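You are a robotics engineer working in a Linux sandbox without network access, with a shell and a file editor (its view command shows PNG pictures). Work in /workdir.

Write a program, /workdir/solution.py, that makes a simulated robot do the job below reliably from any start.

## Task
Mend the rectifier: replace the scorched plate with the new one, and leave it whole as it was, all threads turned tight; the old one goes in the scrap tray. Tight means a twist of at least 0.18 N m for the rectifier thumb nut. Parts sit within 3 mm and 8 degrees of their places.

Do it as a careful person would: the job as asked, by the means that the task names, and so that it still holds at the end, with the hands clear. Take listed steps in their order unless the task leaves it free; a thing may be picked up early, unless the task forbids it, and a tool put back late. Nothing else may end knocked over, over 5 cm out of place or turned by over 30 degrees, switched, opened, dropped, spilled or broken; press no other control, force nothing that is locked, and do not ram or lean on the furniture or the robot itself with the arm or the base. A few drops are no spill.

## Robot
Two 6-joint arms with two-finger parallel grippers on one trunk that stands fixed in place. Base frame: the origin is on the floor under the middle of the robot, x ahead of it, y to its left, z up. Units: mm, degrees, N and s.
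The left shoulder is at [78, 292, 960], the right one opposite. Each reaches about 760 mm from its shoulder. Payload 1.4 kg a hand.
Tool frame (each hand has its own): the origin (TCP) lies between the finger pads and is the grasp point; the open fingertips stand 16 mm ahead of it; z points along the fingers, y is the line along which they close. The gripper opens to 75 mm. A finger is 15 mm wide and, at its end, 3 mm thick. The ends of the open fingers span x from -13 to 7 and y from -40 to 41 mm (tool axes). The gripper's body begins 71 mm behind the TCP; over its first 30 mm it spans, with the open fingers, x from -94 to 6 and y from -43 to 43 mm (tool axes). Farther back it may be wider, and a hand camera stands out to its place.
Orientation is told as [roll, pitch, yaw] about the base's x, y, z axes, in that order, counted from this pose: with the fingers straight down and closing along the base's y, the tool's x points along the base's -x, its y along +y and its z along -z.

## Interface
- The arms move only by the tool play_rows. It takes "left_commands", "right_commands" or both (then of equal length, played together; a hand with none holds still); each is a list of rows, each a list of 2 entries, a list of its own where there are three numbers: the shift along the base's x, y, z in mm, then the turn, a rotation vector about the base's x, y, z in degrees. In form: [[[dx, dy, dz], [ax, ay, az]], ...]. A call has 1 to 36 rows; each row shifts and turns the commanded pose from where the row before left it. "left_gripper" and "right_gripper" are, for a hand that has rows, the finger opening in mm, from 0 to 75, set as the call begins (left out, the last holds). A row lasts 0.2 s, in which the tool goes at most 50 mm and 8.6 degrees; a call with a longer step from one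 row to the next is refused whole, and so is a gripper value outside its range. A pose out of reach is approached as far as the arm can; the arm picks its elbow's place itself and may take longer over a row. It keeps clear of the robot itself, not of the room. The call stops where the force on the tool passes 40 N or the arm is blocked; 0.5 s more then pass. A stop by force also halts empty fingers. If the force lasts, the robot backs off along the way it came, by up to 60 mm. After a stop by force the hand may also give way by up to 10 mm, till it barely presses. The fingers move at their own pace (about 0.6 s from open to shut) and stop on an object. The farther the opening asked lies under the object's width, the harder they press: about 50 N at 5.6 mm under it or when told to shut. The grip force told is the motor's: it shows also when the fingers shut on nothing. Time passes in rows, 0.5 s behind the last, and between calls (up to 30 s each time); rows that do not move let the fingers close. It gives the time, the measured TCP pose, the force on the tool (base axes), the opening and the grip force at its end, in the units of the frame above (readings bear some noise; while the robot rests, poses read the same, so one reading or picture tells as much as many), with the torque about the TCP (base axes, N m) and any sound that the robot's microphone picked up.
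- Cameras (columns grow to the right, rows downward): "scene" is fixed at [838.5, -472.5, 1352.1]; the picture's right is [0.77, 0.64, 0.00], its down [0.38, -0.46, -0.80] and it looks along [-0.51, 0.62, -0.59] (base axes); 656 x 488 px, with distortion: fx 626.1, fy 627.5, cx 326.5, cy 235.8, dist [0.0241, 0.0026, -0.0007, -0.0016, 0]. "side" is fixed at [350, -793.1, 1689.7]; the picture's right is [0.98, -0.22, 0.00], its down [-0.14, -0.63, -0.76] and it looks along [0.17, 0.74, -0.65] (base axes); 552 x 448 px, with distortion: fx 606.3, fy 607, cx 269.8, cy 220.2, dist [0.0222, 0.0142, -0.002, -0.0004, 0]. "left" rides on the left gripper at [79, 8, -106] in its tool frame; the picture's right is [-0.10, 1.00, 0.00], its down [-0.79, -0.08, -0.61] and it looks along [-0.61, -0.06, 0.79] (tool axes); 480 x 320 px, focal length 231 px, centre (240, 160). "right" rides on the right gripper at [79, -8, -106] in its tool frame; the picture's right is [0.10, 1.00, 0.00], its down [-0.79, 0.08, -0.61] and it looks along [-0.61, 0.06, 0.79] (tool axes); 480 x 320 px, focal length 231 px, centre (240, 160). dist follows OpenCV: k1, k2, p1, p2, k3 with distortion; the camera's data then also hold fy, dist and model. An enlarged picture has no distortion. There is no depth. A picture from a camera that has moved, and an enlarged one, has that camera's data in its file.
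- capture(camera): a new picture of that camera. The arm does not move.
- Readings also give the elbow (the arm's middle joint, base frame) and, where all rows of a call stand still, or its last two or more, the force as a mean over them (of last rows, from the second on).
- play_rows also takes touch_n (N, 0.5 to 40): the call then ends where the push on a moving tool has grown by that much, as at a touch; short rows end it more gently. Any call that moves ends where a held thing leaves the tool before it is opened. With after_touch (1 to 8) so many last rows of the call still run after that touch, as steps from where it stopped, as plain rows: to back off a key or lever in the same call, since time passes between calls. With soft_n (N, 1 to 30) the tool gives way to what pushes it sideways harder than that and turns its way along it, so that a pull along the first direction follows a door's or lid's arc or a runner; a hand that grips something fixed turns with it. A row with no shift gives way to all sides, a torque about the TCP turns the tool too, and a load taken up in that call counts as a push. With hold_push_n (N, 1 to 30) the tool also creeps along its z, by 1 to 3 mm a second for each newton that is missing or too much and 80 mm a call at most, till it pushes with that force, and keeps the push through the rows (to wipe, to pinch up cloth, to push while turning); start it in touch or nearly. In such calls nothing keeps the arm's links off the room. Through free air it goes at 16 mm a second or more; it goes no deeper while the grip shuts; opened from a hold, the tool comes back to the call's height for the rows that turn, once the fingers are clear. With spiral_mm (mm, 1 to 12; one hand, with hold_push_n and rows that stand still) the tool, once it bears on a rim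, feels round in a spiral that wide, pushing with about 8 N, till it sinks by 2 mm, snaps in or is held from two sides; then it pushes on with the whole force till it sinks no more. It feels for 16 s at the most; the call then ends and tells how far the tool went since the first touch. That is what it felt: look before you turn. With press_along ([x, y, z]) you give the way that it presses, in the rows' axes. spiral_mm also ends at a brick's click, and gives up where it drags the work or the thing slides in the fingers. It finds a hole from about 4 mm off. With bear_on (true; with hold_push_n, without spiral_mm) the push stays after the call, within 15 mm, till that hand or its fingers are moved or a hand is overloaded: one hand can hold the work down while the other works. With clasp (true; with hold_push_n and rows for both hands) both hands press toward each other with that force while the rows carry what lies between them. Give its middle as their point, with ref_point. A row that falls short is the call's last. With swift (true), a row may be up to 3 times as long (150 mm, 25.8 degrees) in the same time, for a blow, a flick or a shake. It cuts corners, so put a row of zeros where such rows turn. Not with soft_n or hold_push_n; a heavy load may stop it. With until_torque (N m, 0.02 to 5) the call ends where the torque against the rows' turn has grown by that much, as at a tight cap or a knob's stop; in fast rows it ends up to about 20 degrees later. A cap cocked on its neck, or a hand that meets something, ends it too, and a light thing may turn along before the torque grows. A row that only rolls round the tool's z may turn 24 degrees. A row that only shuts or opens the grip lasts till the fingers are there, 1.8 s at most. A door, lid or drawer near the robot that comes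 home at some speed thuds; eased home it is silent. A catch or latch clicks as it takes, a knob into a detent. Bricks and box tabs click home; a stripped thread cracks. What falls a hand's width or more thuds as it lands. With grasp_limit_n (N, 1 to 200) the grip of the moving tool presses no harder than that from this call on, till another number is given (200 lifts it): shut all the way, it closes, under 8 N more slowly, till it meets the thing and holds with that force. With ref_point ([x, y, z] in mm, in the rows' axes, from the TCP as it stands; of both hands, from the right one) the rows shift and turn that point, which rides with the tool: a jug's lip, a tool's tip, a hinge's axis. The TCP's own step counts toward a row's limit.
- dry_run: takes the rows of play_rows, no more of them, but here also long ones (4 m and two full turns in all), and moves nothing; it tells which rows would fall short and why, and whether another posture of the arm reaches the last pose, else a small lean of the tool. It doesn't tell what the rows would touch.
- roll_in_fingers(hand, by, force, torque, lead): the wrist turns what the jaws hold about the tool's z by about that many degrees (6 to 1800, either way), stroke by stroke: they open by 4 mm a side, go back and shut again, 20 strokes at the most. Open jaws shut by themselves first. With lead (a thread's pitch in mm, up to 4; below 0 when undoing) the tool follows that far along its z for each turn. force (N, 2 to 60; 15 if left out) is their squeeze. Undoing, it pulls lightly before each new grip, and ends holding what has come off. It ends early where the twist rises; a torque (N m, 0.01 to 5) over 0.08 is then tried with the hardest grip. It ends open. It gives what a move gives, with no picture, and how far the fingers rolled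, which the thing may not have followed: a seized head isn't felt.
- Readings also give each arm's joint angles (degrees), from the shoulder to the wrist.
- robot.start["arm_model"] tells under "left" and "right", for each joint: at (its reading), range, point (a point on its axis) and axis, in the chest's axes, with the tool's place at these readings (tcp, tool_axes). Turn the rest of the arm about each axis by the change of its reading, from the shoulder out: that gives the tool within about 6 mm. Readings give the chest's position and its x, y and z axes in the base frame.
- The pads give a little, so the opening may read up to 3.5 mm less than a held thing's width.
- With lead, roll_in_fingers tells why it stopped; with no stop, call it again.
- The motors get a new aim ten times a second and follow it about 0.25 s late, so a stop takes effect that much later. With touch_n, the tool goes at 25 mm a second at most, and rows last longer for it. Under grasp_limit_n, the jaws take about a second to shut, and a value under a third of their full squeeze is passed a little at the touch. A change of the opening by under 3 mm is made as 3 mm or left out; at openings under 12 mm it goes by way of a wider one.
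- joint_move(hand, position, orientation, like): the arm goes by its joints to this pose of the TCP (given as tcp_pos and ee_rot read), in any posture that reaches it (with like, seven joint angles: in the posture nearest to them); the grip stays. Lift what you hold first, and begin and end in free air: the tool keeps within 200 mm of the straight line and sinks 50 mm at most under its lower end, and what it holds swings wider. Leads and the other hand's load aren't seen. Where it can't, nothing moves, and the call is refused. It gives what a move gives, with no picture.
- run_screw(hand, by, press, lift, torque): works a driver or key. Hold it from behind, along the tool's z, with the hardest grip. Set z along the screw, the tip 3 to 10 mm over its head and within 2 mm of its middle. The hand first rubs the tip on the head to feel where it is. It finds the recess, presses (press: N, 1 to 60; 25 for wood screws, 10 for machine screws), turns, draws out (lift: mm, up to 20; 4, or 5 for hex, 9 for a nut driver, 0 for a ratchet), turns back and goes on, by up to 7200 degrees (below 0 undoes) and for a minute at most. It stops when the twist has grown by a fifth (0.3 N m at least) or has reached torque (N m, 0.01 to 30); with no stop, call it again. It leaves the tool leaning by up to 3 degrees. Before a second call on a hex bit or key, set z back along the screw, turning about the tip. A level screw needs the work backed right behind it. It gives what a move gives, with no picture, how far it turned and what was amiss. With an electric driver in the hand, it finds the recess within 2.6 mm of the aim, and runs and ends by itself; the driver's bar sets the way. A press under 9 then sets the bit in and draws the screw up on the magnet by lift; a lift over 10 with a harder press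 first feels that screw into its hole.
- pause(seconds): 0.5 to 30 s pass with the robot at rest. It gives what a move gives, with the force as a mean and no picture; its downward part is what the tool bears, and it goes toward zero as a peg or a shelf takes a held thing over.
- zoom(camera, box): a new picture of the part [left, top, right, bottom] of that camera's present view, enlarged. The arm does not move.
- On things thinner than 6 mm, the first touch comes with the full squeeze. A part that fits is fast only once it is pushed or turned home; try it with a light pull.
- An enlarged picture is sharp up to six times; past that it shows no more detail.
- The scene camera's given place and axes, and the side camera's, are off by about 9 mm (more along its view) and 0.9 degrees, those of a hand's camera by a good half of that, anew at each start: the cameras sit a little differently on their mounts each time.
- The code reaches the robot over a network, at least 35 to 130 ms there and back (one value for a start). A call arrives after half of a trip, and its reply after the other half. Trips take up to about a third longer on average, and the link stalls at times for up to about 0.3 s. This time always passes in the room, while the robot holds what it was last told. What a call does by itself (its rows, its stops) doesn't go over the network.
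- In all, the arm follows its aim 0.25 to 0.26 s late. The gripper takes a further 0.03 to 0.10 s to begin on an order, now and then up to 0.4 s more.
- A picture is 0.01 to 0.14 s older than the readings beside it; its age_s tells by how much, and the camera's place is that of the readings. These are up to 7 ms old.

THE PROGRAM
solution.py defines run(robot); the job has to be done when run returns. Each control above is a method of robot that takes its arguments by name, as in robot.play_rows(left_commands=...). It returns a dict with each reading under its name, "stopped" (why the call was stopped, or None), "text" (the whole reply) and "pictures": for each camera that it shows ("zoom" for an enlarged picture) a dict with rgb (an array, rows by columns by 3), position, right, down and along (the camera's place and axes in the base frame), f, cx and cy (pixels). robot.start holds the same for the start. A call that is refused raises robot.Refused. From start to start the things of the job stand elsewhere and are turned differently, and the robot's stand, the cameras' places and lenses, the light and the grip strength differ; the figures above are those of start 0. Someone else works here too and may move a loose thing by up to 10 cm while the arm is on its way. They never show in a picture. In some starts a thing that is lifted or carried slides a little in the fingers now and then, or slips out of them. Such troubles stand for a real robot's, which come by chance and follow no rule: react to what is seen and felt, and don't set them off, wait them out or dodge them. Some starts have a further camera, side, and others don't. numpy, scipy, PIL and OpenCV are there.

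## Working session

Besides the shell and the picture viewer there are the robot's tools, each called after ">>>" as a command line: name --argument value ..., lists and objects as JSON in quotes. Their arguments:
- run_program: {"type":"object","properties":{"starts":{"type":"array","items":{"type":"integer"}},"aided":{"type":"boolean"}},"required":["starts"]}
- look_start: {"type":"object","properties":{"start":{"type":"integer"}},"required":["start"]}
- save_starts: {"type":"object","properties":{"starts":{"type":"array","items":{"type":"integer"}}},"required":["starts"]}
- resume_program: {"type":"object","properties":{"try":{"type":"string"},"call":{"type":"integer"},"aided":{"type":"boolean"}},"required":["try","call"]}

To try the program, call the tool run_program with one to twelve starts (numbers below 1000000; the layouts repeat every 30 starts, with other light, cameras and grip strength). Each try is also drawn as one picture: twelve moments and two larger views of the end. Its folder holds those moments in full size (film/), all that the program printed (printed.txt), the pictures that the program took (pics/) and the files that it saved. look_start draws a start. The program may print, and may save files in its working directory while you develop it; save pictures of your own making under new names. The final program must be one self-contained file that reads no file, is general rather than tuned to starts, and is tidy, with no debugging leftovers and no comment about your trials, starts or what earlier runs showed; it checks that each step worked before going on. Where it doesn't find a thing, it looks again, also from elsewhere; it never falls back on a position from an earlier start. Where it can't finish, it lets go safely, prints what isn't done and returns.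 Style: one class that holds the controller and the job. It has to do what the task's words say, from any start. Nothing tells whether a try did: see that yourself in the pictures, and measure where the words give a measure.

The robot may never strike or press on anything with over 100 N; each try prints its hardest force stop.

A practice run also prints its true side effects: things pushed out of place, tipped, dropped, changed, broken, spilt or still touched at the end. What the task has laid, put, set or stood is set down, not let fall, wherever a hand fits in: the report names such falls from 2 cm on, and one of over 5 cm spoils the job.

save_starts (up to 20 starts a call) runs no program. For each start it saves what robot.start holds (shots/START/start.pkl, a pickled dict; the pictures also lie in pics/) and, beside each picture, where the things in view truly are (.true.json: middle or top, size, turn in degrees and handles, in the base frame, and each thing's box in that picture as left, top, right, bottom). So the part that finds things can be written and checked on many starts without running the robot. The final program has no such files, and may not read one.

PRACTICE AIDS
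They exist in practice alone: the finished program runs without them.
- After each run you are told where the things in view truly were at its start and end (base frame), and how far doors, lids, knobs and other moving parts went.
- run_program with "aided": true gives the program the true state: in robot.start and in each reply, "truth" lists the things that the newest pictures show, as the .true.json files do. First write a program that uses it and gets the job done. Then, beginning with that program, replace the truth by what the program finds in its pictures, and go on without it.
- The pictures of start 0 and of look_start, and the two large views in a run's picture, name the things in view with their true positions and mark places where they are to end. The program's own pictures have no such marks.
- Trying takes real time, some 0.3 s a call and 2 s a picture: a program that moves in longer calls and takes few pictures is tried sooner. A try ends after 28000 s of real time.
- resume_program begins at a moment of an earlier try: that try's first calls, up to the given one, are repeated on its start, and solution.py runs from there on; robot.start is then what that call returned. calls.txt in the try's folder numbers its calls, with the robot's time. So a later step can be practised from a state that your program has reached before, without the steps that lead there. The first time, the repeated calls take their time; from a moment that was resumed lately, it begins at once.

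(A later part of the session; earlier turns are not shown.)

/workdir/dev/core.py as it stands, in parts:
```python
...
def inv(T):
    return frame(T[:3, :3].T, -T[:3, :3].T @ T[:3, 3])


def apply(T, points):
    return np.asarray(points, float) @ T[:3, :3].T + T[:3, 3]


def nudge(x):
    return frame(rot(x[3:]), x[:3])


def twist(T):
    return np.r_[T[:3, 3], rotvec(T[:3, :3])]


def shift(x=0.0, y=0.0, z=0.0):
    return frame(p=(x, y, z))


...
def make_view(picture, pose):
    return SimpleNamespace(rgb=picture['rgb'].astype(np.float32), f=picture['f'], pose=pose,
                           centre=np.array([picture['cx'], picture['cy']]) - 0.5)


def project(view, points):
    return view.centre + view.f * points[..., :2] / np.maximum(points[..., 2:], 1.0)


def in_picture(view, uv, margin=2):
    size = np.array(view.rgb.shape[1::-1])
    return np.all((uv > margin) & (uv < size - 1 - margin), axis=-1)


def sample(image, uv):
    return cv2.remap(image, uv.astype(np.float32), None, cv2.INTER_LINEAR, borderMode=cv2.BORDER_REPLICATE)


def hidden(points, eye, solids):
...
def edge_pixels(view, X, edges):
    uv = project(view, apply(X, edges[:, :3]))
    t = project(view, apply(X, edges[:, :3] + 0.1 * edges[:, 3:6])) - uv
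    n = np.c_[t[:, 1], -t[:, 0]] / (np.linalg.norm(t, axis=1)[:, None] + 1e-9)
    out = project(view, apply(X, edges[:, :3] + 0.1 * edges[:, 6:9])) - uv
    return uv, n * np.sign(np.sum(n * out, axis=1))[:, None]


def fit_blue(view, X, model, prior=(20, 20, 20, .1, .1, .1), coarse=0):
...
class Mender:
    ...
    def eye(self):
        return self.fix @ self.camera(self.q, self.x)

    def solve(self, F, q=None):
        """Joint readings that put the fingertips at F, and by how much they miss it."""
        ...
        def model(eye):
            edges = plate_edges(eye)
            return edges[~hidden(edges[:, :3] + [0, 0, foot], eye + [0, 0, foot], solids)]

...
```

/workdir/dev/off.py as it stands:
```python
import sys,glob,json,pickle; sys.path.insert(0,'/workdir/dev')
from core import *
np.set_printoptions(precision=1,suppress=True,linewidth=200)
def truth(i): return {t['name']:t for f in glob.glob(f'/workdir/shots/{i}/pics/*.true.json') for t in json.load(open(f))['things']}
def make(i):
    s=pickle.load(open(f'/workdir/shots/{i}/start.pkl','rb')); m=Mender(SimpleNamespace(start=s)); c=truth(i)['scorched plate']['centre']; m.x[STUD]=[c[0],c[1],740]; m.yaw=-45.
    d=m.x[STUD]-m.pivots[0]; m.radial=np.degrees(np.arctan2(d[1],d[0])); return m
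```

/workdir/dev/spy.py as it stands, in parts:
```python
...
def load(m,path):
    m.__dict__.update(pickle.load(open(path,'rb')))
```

View /workdir/tmp/a.png

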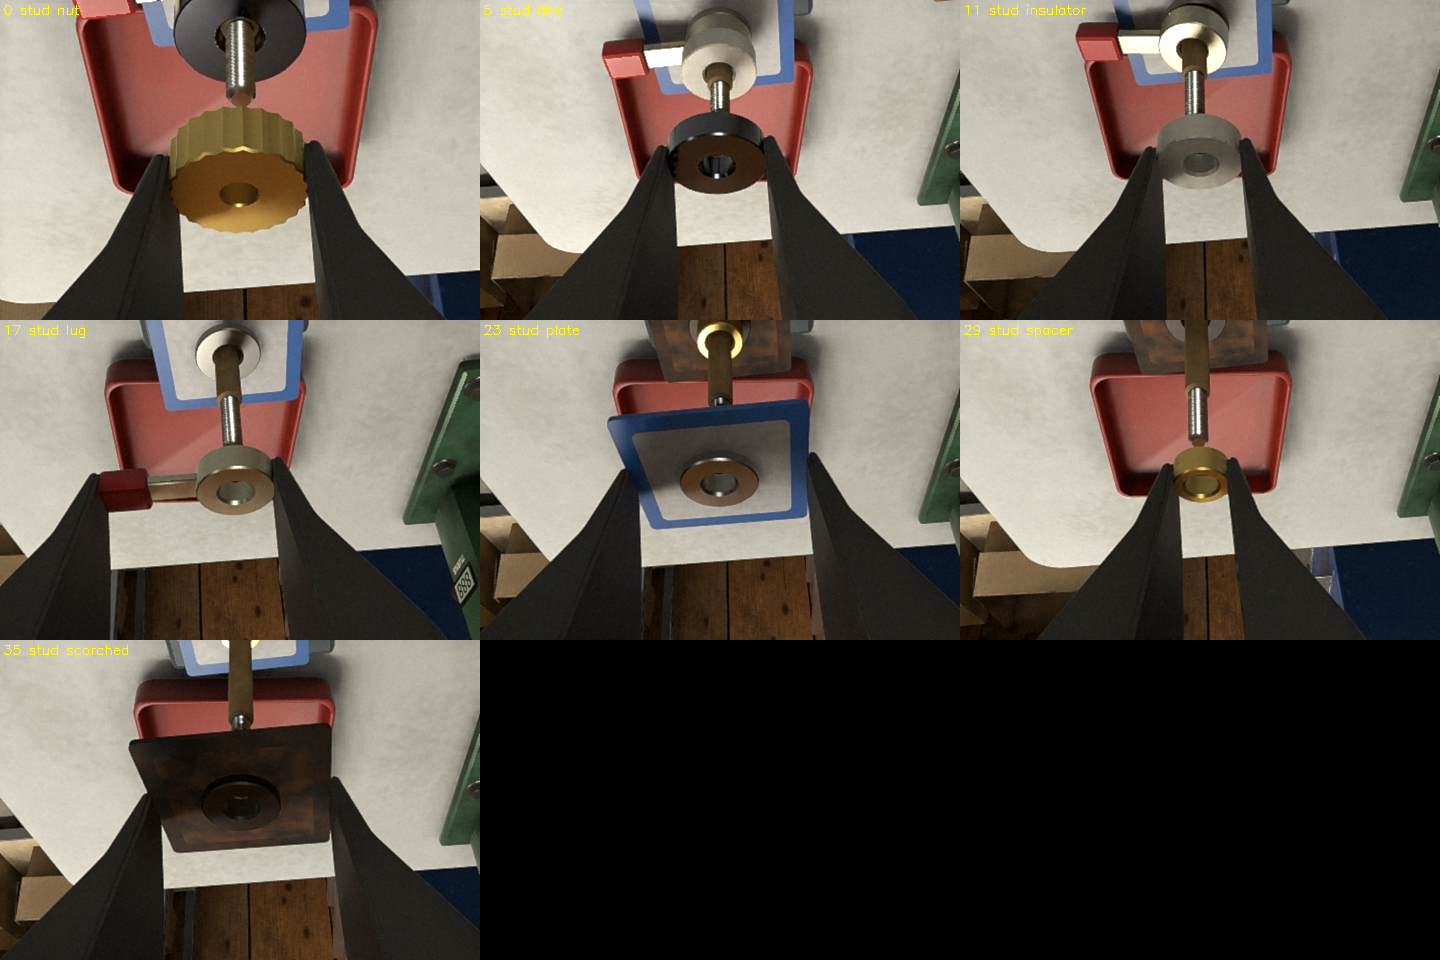

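View /workdir/tmp/b.png

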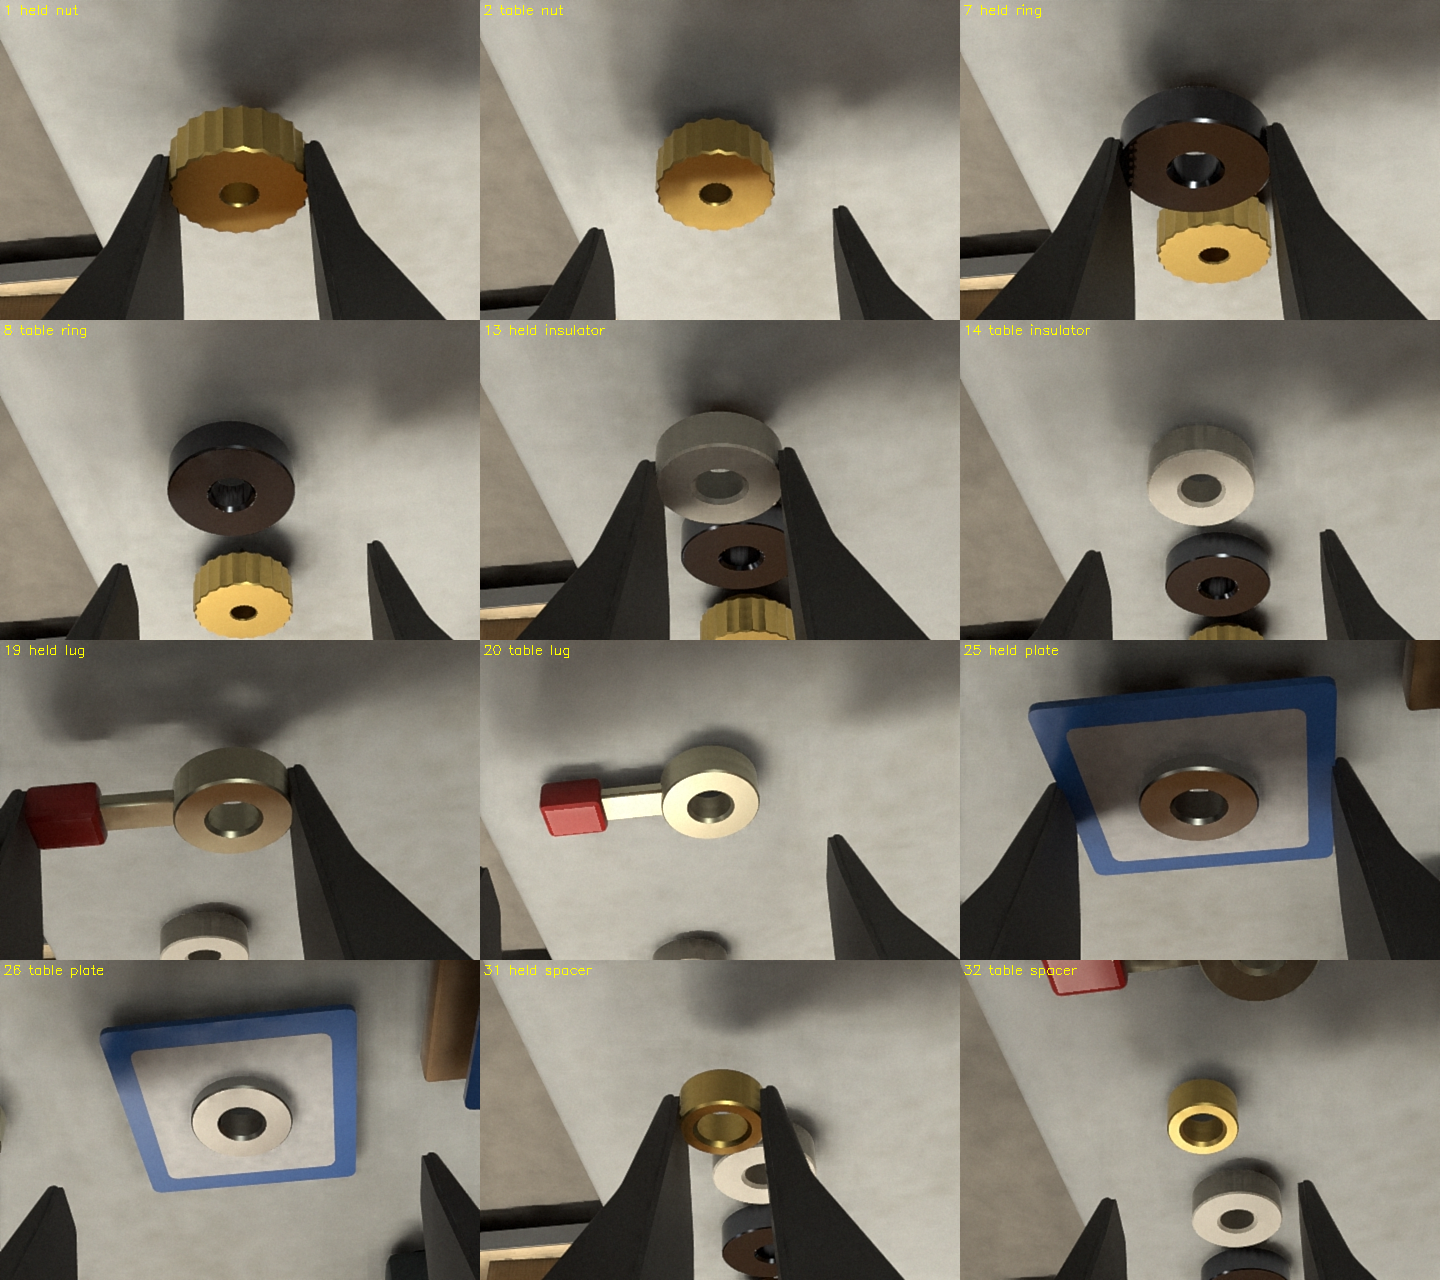

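View /workdir/tmp/c.png

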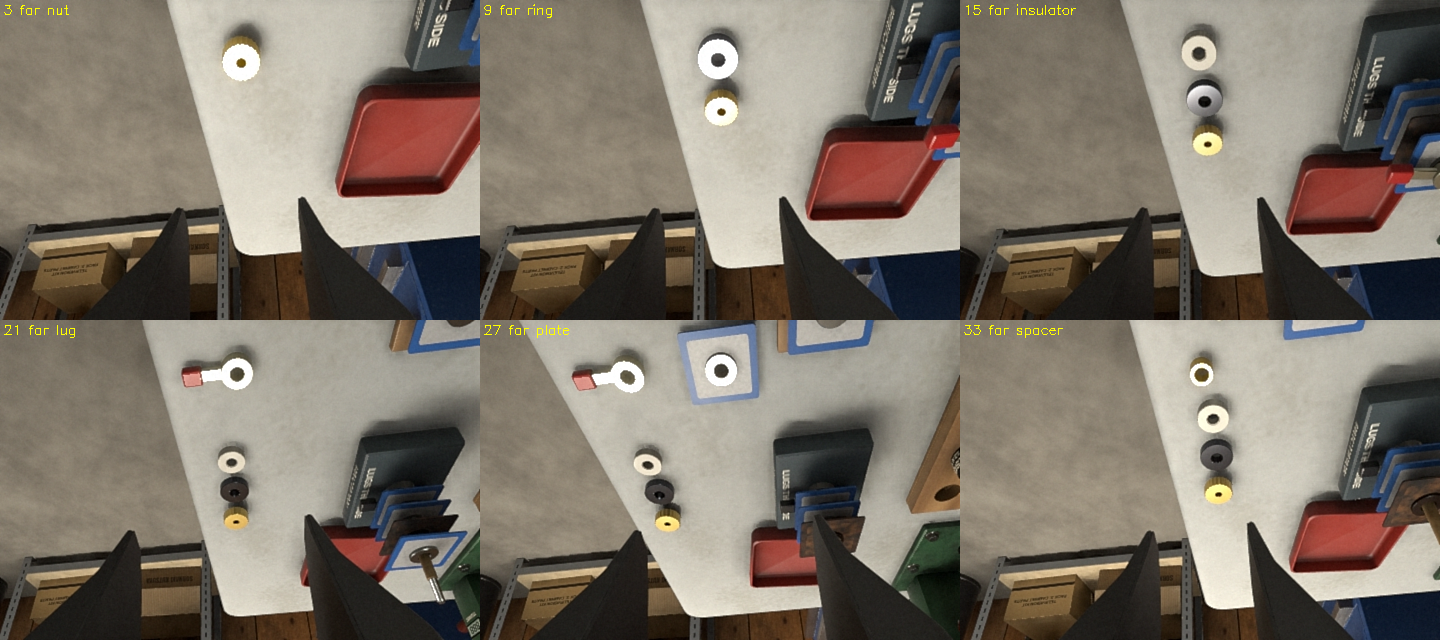

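View /workdir/tmp/d.png

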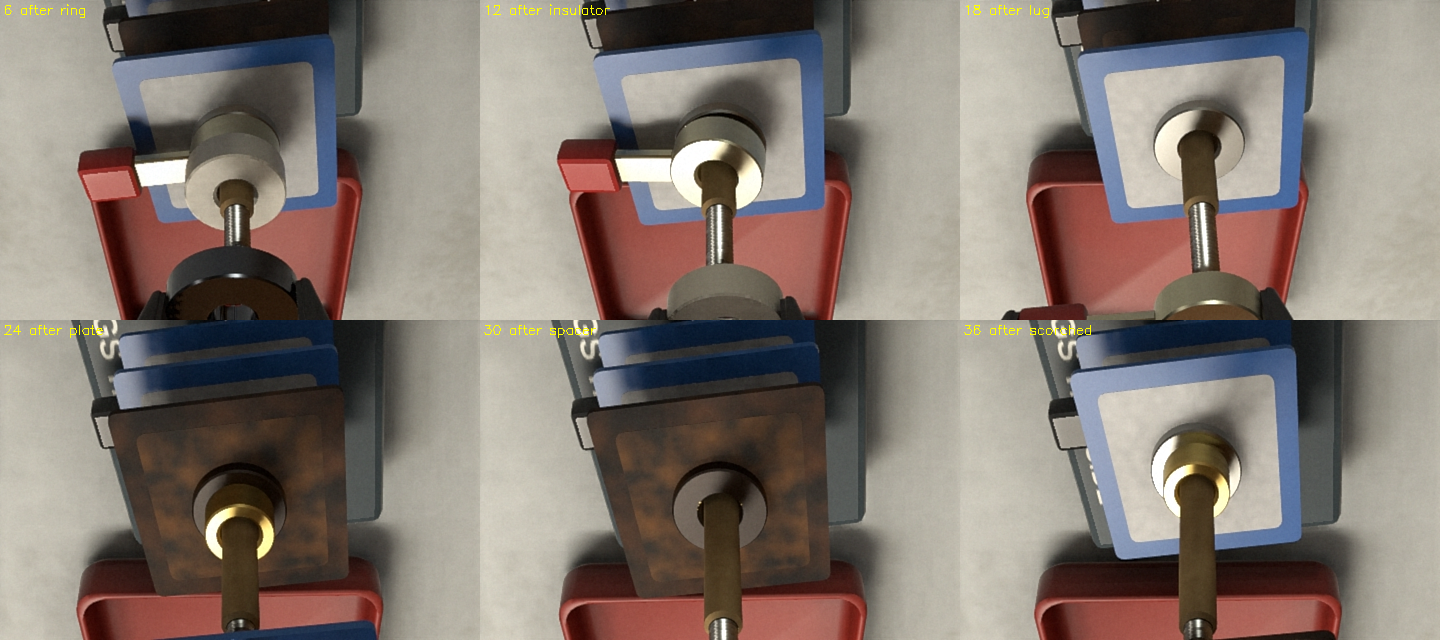

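```bash
cd /workdir && python3 -c "
import sys; sys.path.insert(0,'dev')
from off import *
for k,v in truth(0).items(): print({a:b for a,b in v.items() if a not in('box',)})
print([ (truth(i).get('new plate',{}).get('tilt'),truth(i).get('new plate',{}).get('yaw')) for i in range(30)])
"; grep -v '^$' runs/019_start3/printed.txt | cut -c1-170 | head -60
```

```text
{'name': 'black lug', 'centre': [538.0, 129.0, 776.0], 'size': [22.0, 49.0, 8.0], 'yaw': -45.0, 'tilt': 0, 'foot_top_z': [772.0, 780.0]}
{'name': 'rectifier plate', 'centre': [548.0, 138.0, 832.0], 'size': [50.0, 50.0, 8.0], 'yaw': -45.0, 'tilt': 0, 'foot_top_z': [828.0, 836.0]}
{'name': 'new plate', 'centre': [438.0, 241.0, 760.0], 'size': [50.0, 50.0, 8.0], 'yaw': -45.0, 'tilt': 0, 'foot_top_z': [756.0, 764.0]}
{'name': 'red lug', 'centre': [538.0, 129.0, 840.0], 'size': [22.0, 49.0, 8.0], 'yaw': -45.0, 'tilt': 0, 'foot_top_z': [836.0, 844.0]}
{'name': 'stack insulator', 'centre': [548.0, 138.0, 848.0], 'size': [24.0, 24.0, 8.0], 'yaw': -45.0, 'tilt': 0, 'foot_top_z': [844.0, 852.0]}
{'name': 'pressure ring', 'centre': [548.0, 138.0, 856.0], 'size': [28.0, 28.0, 8.0], 'yaw': -45.0, 'tilt': 0, 'foot_top_z': [852.0, 860.0]}
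{'name': 'rectifier thumb nut', 'centre': [548.0, 138.0, 867.0], 'size': [26.0, 26.0, 14.0], 'yaw': -45.0, 'tilt': 0, 'foot_top_z': [860.0, 874.0]}
{'name': 'scorched plate', 'centre': [548.0, 138.0, 816.0], 'size': [50.0, 50.0, 8.0], 'yaw': -45.0, 'tilt': 0, 'foot_top_z': [812.0, 820.0]}
{'name': 'scrap', 'top': [621.0, -15.0, 744.0], 'size': [104.0, 104.0], 'yaw': -44.0}
{'name': 'plate rest', 'centre': [438.0, 241.0, 751.0], 'size': [60.0, 60.0, 22.0], 'yaw': -45.0, 'tilt': 0, 'foot_top_z': [740.0, 762.0]}
{'name': 'vacuum tube', 'centre': [548.0, 315.0, 789.0], 'size': [31.0, 31.0, 86.0], 'yaw': -45.0, 'tilt': 0, 'foot_top_z': [746.0, 832.0]}
{'name': 'rectifier block', 'centre': [548.0, 138.0, 809.0], 'size': [100.0, 80.0, 137.0], 'yaw': -45.0, 'tilt': 0, 'foot_top_z': [740.0, 877.0]}
[(0, -45.0), (0, -45.0), (0, -45.0), (0, -45.0), (0, -45.0), (0, -45.0), (0, -45.0), (0, -45.0), (0, -45.0), (0, -45.0), (0, -45.0), (0, -45.0), (0, -45.0), (0, -45.0), (0, -45.0), (0, -45.0), (0, -45.0), (0, -45.0), (0, -45.0), (0, -45.0), (0, -45.0), (0, -45.0), (0, -45.0), (0, -45.0), (0, -45.0), (0, -45.0), (0, -45.0), (0, -45.0), (0, -45.0), (0, -45.0)]
  down [-5.3 -3.   2.5] [-0.4  1.3 -0.1] gap 24.6 52.6 F [-1.3, 1.5, 5.5] T -0.02 []
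  put nut [389.2  75.6 739.1] ([393.0, 77.0, 747.0], -71.0, 0)
ring 232.3
  sight 88 0.98 -44.8 [-0.1  0.4  0.3] [0.2 0. ]
  glided [ 0.8 -0.5  1.5] [-0.1  0.3 -0.1] gap 50.7 0.1 F [-0.4, -0.1, 0.0] T 0.02 []
  settled [-0.2 -0.8 -0.7] [-0.1  0.1 -0.1] gap 50.7 0.0 F [0.3, 1.1, 0.5] T -0.01 []
  shut [ 0.1 -0.8 -0.7] [ 0.   0.1 -0.1] gap 26.9 52.1 F [-0.2, -0.4, -0.2] T -0.01 []
  lifted [-0.2 -0.9 -4.8] [-0.3  0.4 -0.2] gap 26.9 51.7 F [-0.3, -1.2, -1.3] T 0.01 []
  sight 88 0.97 -45.0 [-0.4  1.  -0.1] [ 0.1 -0. ]
  down [-4.  -0.2  1.7] [-0.1  0.6  0.1] gap 26.9 51.5 F [-1.3, 1.1, 4.6] T -0.03 []
  put ring [364.1 104.6 739.2] ([369.0, 105.0, 744.0], -44.0, 0)
insulator 259.2
  sight 88 0.98 -44.7 [ 0.5 -0.3  0. ] [-0.1 -0. ]
  glided [ 1.3 -0.3  0.3] [ 0.1  0.1 -0.2] gap 45.8 0.1 F [0.5, 0.6, 0.2] T 0.03 []
  settled [-0.5  0.4  1.1] [0.  0.  0.1] gap 45.8 0.0 F [-1.0, -0.7, 0.0] T 0.03 []
  shut [-0.3  0.3  1.2] [0.1 0.1 0. ] gap 22.6 51.9 F [1.2, -0.4, 0.7] T 0.0 []
  lifted [ 0.9  0.6 -3. ] [-0.1  0.   0. ] gap 22.6 51.7 F [0.2, -0.5, 0.5] T -0.03 []
  sight 88 0.99 -45.3 [-0.2 -0.6 -0.1] [ 0.2 -0. ]
  down [-1.6 -0.4  1. ] [-0.   0.1 -0.2] gap 22.6 51.9 F [-1.9, -0.1, 4.0] T -0.01 []
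  put insulator [337.4 131.5 739.6] ([343.0, 132.0, 744.0], -52.0, 0)
lug 286.2
  sight 88 0.98 -45.2 [ 0.4 -0.8  0.1] [-0.1  0. ]
  glided [-0.6 -0.6 -0.4] [-0.   0.1 -0.2] gap 70.6 0.1 F [-0.2, 0.4, 0.1] T 0.01 []
  shut [-0.2 -1.3 -0.1] [-0.2  0.  -0.2] gap 47.8 52.2 F [-0.1, 1.1, 0.1] T -0.03 []
  lifted [-0.3 -0.1 -3. ] [-0.2  0.2 -0. ] gap 47.8 52.1 F [0.0, 0.2, 0.5] T 0.02 []
  sight 88 1.00 -45.3 [-0.1  0.   0.1] [ 0.1 -0.1]
  down [-7.4 -2.4 -1.1] [-0.5  1.4  0.1] gap 47.8 52.0 F [-2.5, 0.0, 10.0] T 0.07 []
  put lug [292.2 196.1 739.5] ([287.0, 185.0, 744.0], -45.0, 0)
plate 309.1
  sight 88 0.99 -45.3 [ 0.1 -0.3 -0. ] [ 0. -0.]
  glided [ 0.9 -0.7 -0.8] [ 0.1 -0.1  0. ] gap 70.7 0.1 F [-2.3, -0.2, -0.5] T 0.02 []
  settled [ 0.2  0.4 -0.3] [-0.   0.2  0. ] gap 70.7 0.2 F [1.1, -0.4, 0.0] T -0.02 []
  shut [ 0.4 -0.  -0.3] [-0.   0.2 -0.1] gap 48.8 52.1 F [1.3, -0.2, 1.0] T -0.03 []
  lifted [-1.1 -1.1 -3.3] [-0.2  0.3 -0. ] gap 48.8 52.1 F [0.9, 0.9, -0.6] T -0.02 []
  sight 56 0.90 -45.0 [-2.1  0.2  3.2] [ 0.5 -0.1]
  down [-5.1 -3.2  0.4] [-0.8  1.1 -0.1] gap 48.8 52.3 F [-2.1, 0.6, 4.5] T -0.02 []
  put plate [339.4 236.8 739.4] None
spacer 337.3
  sight 56 0.97 -44.7 [0.4 1.2 0.4] [-0.1 -3.2]
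  glided [-1.3 -1.2 -0.7] [-0.2 -0.  -0. ] gap 37.8 0.0 F [2.3, -0.7, 0.5] T -0.01 []
  settled [ 0.1 -0.9 -0.6] [-0.1  0.1  0. ] gap 37.8 0.1 F [-1.0, -0.2, -0.8] T 0.01 []
  shut [ 0.7  0.7 -0.4] [ 0.3 -0.1  0. ] gap 14.7 51.5 F [1.0, -1.2, 0.3] T -0.01 []
  lifted [ 0.2  1.1 -1.8] [-0.1  0.2  0.1] gap 14.7 51.5 F [1.1, 0.0, -0.7] T -0.01 []
  sight 56 0.90 -44.6 [-1.7 -0.4  3.2] [0. 0.]
  down [-1.3 -0.5  0.2] [-0.3  0.2 -0.2] gap 14.7 52.3 F [-0.5, -0.2, 0.8] T 0.0 []
  put spacer [309.9 152.9 740.1] None
scorched 362.3
  sight 56 0.97 -45.3 [0.4 0.9 0.6] [ 0.6 -2.8]
  glided [1.2 0.3 0.1] [-0.1  0.1  0. ] gap 71.8 0.1 F [0.2, 0.8, 0.1] T 0.05 []
  shut [1.3 0.3 0.1] [-0.1  0.1  0. ] gap 48.8 52.0 F [0.5, -0.5, 0.6] T 0.0 []
  lifted [-0.1 -0.9 -2.6] [-0.3  0.3 -0.1] gap 48.8 52.0 F [0.2, 0.8, -0.1] T 0.03 []
  sight 56 0.99 -45.0 [-0.6  1.3 -0.8] [0.3 0.2]
[555.  105.  744.5] (array([ 20.7,  62.7,  58.9,  39.9,  82. , -21.9]), np.float64(0.014504782079914109))
checkpoint stripped call 111 t 374.8
```

```bash
cd /workdir && cat > dev/see.py <<'E'
import sys; sys.path.insert(0,'/workdir/dev')
from core import *
import pickle
np.set_printoptions(precision=1,suppress=True,linewidth=200)
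def circle(r, z, eye=None, weight=1.0):
    a = np.linspace(0, 2 * np.pi, int(5 * r) + 12, endpoint=False)
    n = np.c_[np.cos(a), np.sin(a), 0 * a]
    rows = np.c_[r * n + [0, 0, z], np.cross([0, 0, 1], n), n, np.tile([weight, 0], (len(a), 1))]
    return rows if eye is None else rows[n @ eye > r + 0.15 * np.hypot(*eye[:2])]

def washer(eye, r, hole, height):
    return np.vstack([circle(r, height - .2), circle(r, 0.2, eye, 0.7), circle(hole, height)])

def fit(view, X, model, prior, reaches=(7, 6, 4, 3, 2, 2)):
    colour = cv2.GaussianBlur(np.log(view.rgb + 12), (0, 0), 0.9) * 100
    X0 = X
    belief = np.diag(1 / np.array(prior) ** 2.)
    for reach in reaches:
        edges = model(inv(X)[:3, 3])
        uv, n = edge_pixels(view, X, edges)
        seen = in_picture(view, uv, 4)
        P, weight, uv, n = edges[seen, :3], edges[seen, 9], uv[seen], n[seen]
        steps = np.arange(-reach - 1.5, reach + 1.6, 0.5)
        profile = sample(colour, uv[:, None] + steps[:, None] * n[:, None])
        slope = np.linalg.norm(profile[:, :-4] - profile[:, 4:],axis=-1)
        k, i = slope[:, 1:-1].argmax(1) + 1, np.arange(len(P))
        a, b, c = slope[i, k - 1], slope[i, k], slope[i, k + 1]
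        good = (b > 10) & (b >= a) & (b >= c)
        found = uv + (steps[k + 2] + 0.25 * (a - c) / np.minimum(a - 2 * b + c, -1e-6))[:, None] * n
        for _ in range(4):
            C = apply(X, P)
            r = np.sum((found - project(view, C)) * n, axis=1)
            g = np.c_[n, -np.sum(n * C[:, :2], axis=1) / C[:, 2]] * (view.f / C[:, 2:]) @ X[:3, :3]
            J = np.hstack([g, np.cross(P, g)])
            w = weight * good / (1 + (r / (reach / 3)) ** 2) ** 2 / 1.5 ** 2
            H = J.T @ (w[:, None] * J) + belief
            X = X @ nudge(np.linalg.solve(H, J.T @ (w * r) - belief @ twist(inv(X0) @ X)))
    return X, H, np.sum(weight * good * (abs(r) < 1.5)) / weight.sum()
E
cat > tmp/t.py <<'E'
import sys; sys.path.insert(0,'/workdir/dev')
from see import *
L=pickle.load(open('runs/019_start3/log.pkl','rb'))
D={'nut':(12.7,3.6,14),'ring':(14,5,8),'insulator':(12,5,8),'lug':(11,5,8),'plate':(11,5,8),'spacer':(8,5,8)}
ims=[]
for l in L:
    w=l['tag'].split()
    if w[0]!='held': continue
    v=make_view(l['pic'],l['eye']); X0=inv(l['eye'])@l['X']
    X,H,s=fit(v,X0,lambda e:washer(e,*D[w[1]]),(4,4,4,.05,.05,1e-3),(16,12,10,7,6,4,3,3))
    d=twist(inv(X0)@X); print(l['tag'],d[:3],np.degrees(d[3:]),round(s,2))
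    g=np.arange(-18,18,.075); u,w_=np.meshgrid(g,g); P=np.stack([w_,u,0*u+D[w[1]][2]],-1)
    im=sample(v.rgb,project(v,apply(X,P))); im=np.ascontiguousarray((255*(im/255)**.6).clip(0,255).astype(np.uint8)[...,::-1])
    for r in (3,4,5,6,8,11,12,13,14):
        for a in np.radians(np.arange(0,360,15)): cv2.circle(im,(int(round(240+r/.075*np.cos(a))),int(round(240+r/.075*np.sin(a)))),1,(0,255,0) if r%2 else (0,0,255),-1)
    ims.append(im)
cv2.imwrite('tmp/a.png',np.vstack([np.hstack(ims[:3]),np.hstack(ims[3:])]))
E
python3 tmp/t.py
```

```text
held nut [ 2.2 -0.4 -1.9] [-0.   0.4  0. ] 0.62
held ring [ 1.2 -0.9 -0.8] [1.6 0.2 0. ] 0.75
held insulator [ 2.3  0.1 -1.5] [-1.4 -0.3  0. ] 0.71
held lug [ 2.5 -1.5  0.7] [ 1.5 -1.4  0. ] 0.76
held plate [ 1.4 -0.2 -1. ] [-0.4  1.5 -0. ] 0.67
held spacer [ 7.3 -0.2 -5.8] [0.8 1.8 0. ] 0.65
```

View /workdir/tmp/a.png

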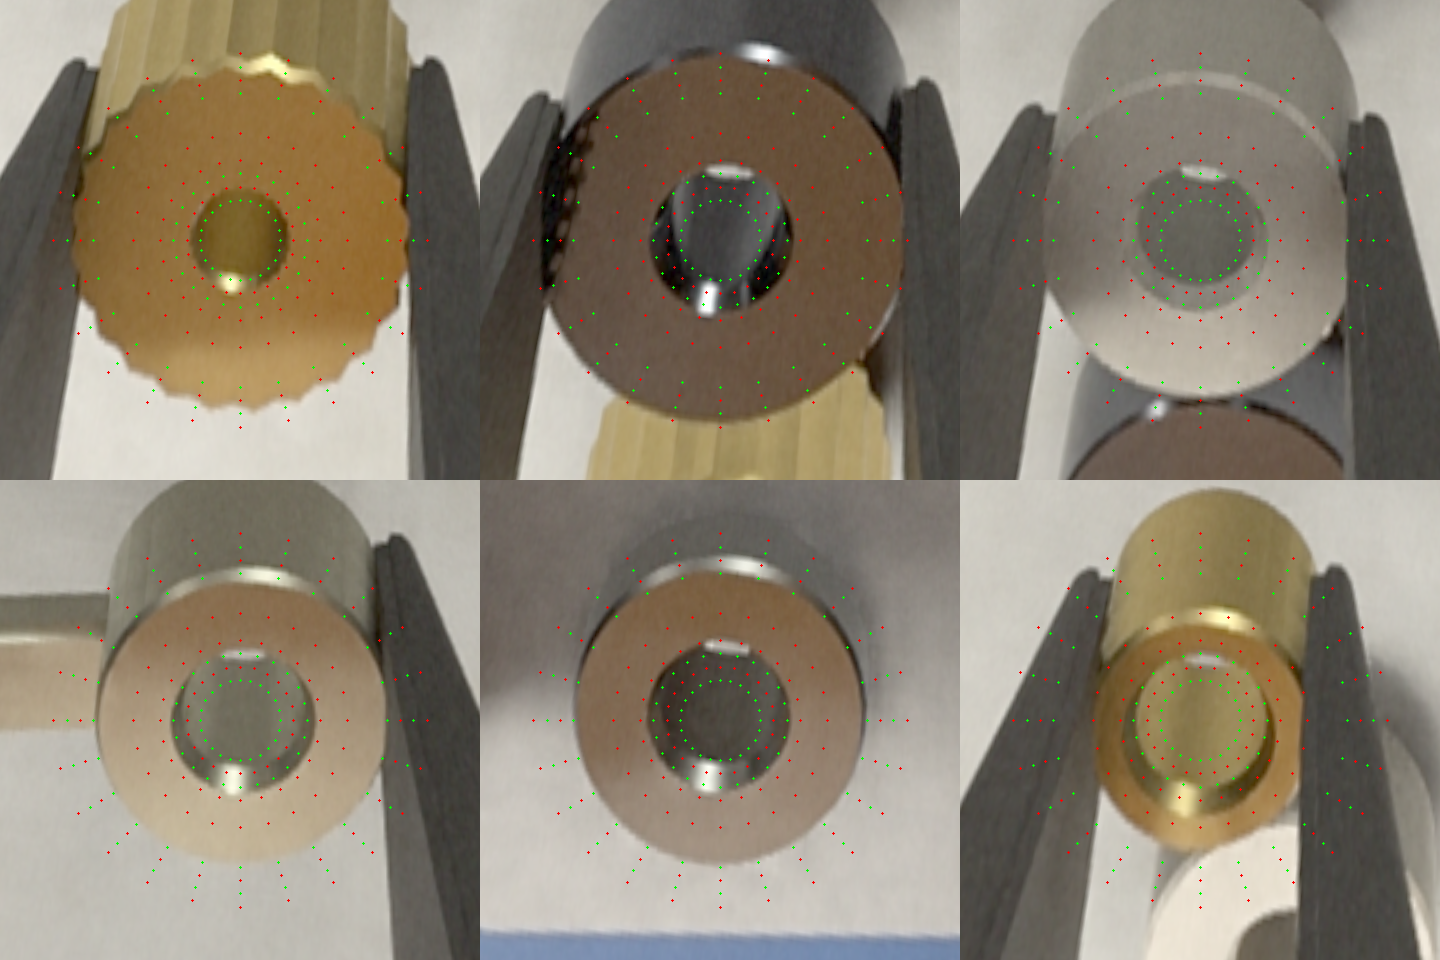

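```bash
cd /workdir && python3 - <<'E'
import re
s=open('dev/see.py').read()
s=s.replace("np.vstack([circle(r, height - .2), circle(r, 0.2, eye, 0.7), circle(hole, height)])","np.vstack([circle(r - .4, height), circle(r, 0.4, eye, 0.7), circle(hole, height)])")
open('dev/see.py','w').write(s)
E
cat > tmp/t.py <<'E'
import sys; sys.path.insert(0,'/workdir/dev')
from see import *
L=pickle.load(open('runs/019_start3/log.pkl','rb'))
D={'nut':(12.7,3.65,14),'ring':(14,5.2,8),'insulator':(12,5.2,8),'lug':(11,5.2,8),'plate':(11,5.2,8),'spacer':(8,5.8,8)}
ims=[]
for l in L:
    w=l['tag'].split()
    if w[0] not in('held','stud','table') or w[1] not in D: continue
    v=make_view(l['pic'],l['eye']); X0=inv(l['eye'])@l['X']
    def mod(e):
        E=washer(e,*D[w[1]])
        if w[1]=='plate': E=E[E[:,2]>4]
        return E
    X,H,s=fit(v,X0,mod,(4,4,4,.05,.05,1e-3),(16,12,10,7,6,4,3,3))
    d=twist(inv(X0)@X); print('%-16s'%l['tag'],d[:3],np.degrees(d[3:]),round(s,2),np.sqrt(np.diag(np.linalg.inv(H)))[:3]*10, end=' ')
    X2,H,s=fit(v,X,mod,(4,4,4,1e-4,1e-4,1e-4),(4,3,3)) if 0 else fit(v,X0,mod,(4,4,4,1e-3,1e-3,1e-3),(16,12,10,7,6,4,3,3))
    print(' level',twist(inv(X0)@X2)[:3],round(s,2))
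    if w[1]=='plate':
        X3,H,s=fit_blue(v,X0,plate_edges,coarse=20); d=twist(inv(X0)@X3); print('   blue',d[:3],np.degrees(d[3:]),round(s,2))
E
python3 tmp/t.py
```

```text
stud nut         [ 0.1 -0.1 -0.4] [ 0.2 -0.  -0. ] 0.7 [8.3 1.8 5.6]  level [ 0.1 -0.1 -0.4] 0.7
held nut         [ 0.7 -0.2 -0.8] [ 0.1 -0.2  0. ] 0.67 [8.6 1.8 5.8]  level [ 0.5 -0.2 -0.7] 0.67
table nut        [-1.5 -1.1  3.2] [-0.1  0.7  0. ] 0.7 [8.2 1.9 6.4]  level [-0.2 -1.2  2.3] 0.68
stud ring        [ 0.9 -1.  -0.6] [ 0.3  0.5 -0. ] 0.8 [7.7 1.5 5.6]  level [ 1.4 -1.1 -1. ] 0.77
held ring        [ 0.3 -0.9 -0.1] [ 0.3  0.2 -0. ] 0.83 [4.9 1.  3.7]  level [ 0.5 -0.9 -0.3] 0.8
table ring       [ 0.2 -1.7  1.7] [-0.3  0.4 -0. ] 0.81 [5.3 1.1 4.7]  level [ 0.5 -1.7  1.5] 0.81
stud insulator   [ 0.7  0.2 -0.4] [ 0.2 -0.2  0. ] 0.86 [8.1 1.5 6.1]  level [ 0.6  0.2 -0.3] 0.86
held insulator   [-0.1  0.3  0.3] [0.3 0.  0. ] 0.84 [5.7 1.1 4.3]  level [-0.1  0.3  0.3] 0.82
table insulator  [ 0.8 -0.1  1.1] [-0.5 -0.9 -0. ] 0.69 [6.4 1.3 5.9]  level [0.1 0.  1.6] 0.73
stud lug         [ 0.  -1.4  2.5] [0.6 0.2 0. ] 0.83 [8.9 1.3 6.3]  level [ 0.3 -1.4  2.3] 0.84
held lug         [-0.  -1.4  2.6] [ 0.4 -0.3  0. ] 0.89 [6.  0.9 4.3]  level [-0.3 -1.5  2.8] 0.9
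table lug        [ 0.5 -2.1 -0.3] [-0.3 -0.4 -0. ] 0.92 [6.4 1.  5.7]  level [ 0.2 -2.1 -0. ] 0.92
stud plate       [-1.5  0.   1.1] [-0.1  1.3  0. ] 0.83 [12.8  1.9  8.8]  level [-0.4 -0.1  0.3] 0.79
   blue [ 0.2 -0.2 -0.2] [0. 0. 0.] 0.91
held plate       [-1.8  0.1  1.3] [-0.   1.1  0. ] 0.9 [9.  1.3 6.2]  level [-0.2 -0.1  0.2] 0.84
   blue [ 0.1 -0.1 -0.2] [0. 0. 0.] 0.9
table plate      [ 0.1  0.3 -0.2] [ 0.5 -0.6 -0. ] 0.8 [9.3 1.9 8.2]  level [-0.2  0.3 -0. ] 0.78
   blue [-0.2  0.3 -0.2] [-0.1  0.2  0. ] 1.0
stud spacer      [ 1.6  0.5 -0.6] [ 0.8  0.7 -0. ] 0.71 [11.7  2.3  8.5]  level [ 2.1  0.4 -0.9] 0.72
held spacer      [ 1.1  0.5 -0.2] [ 0.5  0.7 -0. ] 0.72 [8.3 1.8 6.1]  level [ 1.5  0.5 -0.5] 0.68
table spacer     [ 1.7  0.2 -0.9] [-0.1  0.2  0. ] 0.71 [8.6 1.8 8.3]  level [0.6 0.3 0.4] 0.65
```

```bash
cd /workdir && cat > tmp/t.py <<'E'
import sys; sys.path.insert(0,'/workdir/dev')
from see import *
L=pickle.load(open('runs/019_start3/log.pkl','rb'))
D={'ring':(14,5.2,8,112),'insulator':(12,5.2,8,104),'lug':(11,5.2,8,96),'plate':(11,5.2,8,88),'spacer':(8,5.8,8,80),'scorched':(11,5.2,8,72)}
nxt=dict(zip(list(D),list(D)[1:]))
for i,l in enumerate(L):
    w=l['tag'].split()
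    if w[0] not in('before','after'): continue
    n=w[1] if w[0]=='before' else nxt.get(w[1])
    if not n: continue
    v=make_view(l['pic'],l['eye']); X0=inv(l['eye'])@l['stud']@shift(z=D[n][3])
    def mod(e):
        E=washer(e,*D[n][:3]); E=E[~hidden(E[:,:3],e,[((0,0),4.3,8,60)])]
        return E[E[:,2]>4] if n in('plate','scorched') else E
    X,H,s=fit(v,X0,mod,(1.,1.,4,.02,.02,1e-3),(16,12,10,7,6,4,3,3))
    d=twist(inv(X0)@X); print('%-18s'%l['tag'],n,d[:3],np.degrees(d[3:]),round(s,2), [(t['name'],t['centre'],t['tilt']) for t in l['truth'] or [] if 'red lug' in t['name']])
# lug geometry
l=[l for l in L if l['tag']=='table lug'][0]; v=make_view(l['pic'],l['eye']); X0=inv(l['eye'])@l['X']
X,H,s=fit(v,X0,lambda e:washer(e,11,5.2,8),(4,4,4,.01,.01,1e-3),(16,12,10,7,6,4,3,3))
ims=[]
for z in (8,7,5):
    u,w_=np.meshgrid(np.arange(-42,14,.06),np.arange(-14,14,.06)); im=sample(v.rgb,project(v,apply(X,np.stack([w_,u,0*u+z],-1)))).astype(np.uint8)[...,::-1].copy()
    for y in range(-42,14,2):
        for x in range(-14,14,2): cv2.circle(im,(int((y+42)/.06),int((x+14)/.06)),2 if x%10==0 or y%10==0 else 1,(0,255,0),-1)
    ims.append(im[60:-60])
cv2.imwrite('tmp/a.png',np.vstack(ims))
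E
python3 tmp/t.py
```

```text
before ring        ring [ 0.1 -0.4 -0.4] [ 0.1  0.6 -0. ] 0.7 [('red lug', [468.0, 199.0, 839.0], 0)]
after ring         insulator [-0.1 -1.2  0.8] [ 0.1 -0.2  0. ] 0.72 [('red lug', [468.0, 199.0, 839.0], 0)]
before insulator   insulator [-0.7  0.   0.3] [-0.2 -0.3 -0. ] 0.63 [('red lug', [468.0, 199.0, 839.0], 0)]
after insulator    lug [-0.5 -0.4  2.8] [ 1.2 -0.6  0. ] 0.75 [('red lug', [468.0, 199.0, 839.0], 8)]
before lug         lug [-0.  -0.1  0.9] [1.2 0.3 0. ] 0.57 [('red lug', [468.0, 199.0, 839.0], 8)]
after lug          plate [0.1 0.1 0.1] [ 0.8 -0.1  0. ] 0.93 [('red lug', [467.0, 199.0, 889.0], 1)]
before plate       plate [-0.3  0.3  0.3] [0.1 0.2 0. ] 0.84 [('red lug', [287.0, 185.0, 744.0], 0)]
after plate        spacer [-0.6 -0.3  1.6] [ 0.2 -0.7 -0. ] 0.54 [('red lug', [287.0, 185.0, 744.0], 0)]
before spacer      spacer [-0.3 -1.1  1. ] [ 0.3 -0.1  0. ] 0.54 [('red lug', [287.0, 185.0, 744.0], 0)]
after spacer       scorched [-0.2 -0.1  0.3] [-0.2 -0.4 -0. ] 0.87 [('red lug', [287.0, 185.0, 744.0], 0)]
before scorched    scorched [-0.1 -1.   0.2] [-0.1 -0.4  0. ] 0.67 [('red lug', [287.0, 185.0, 744.0], 0)]
```

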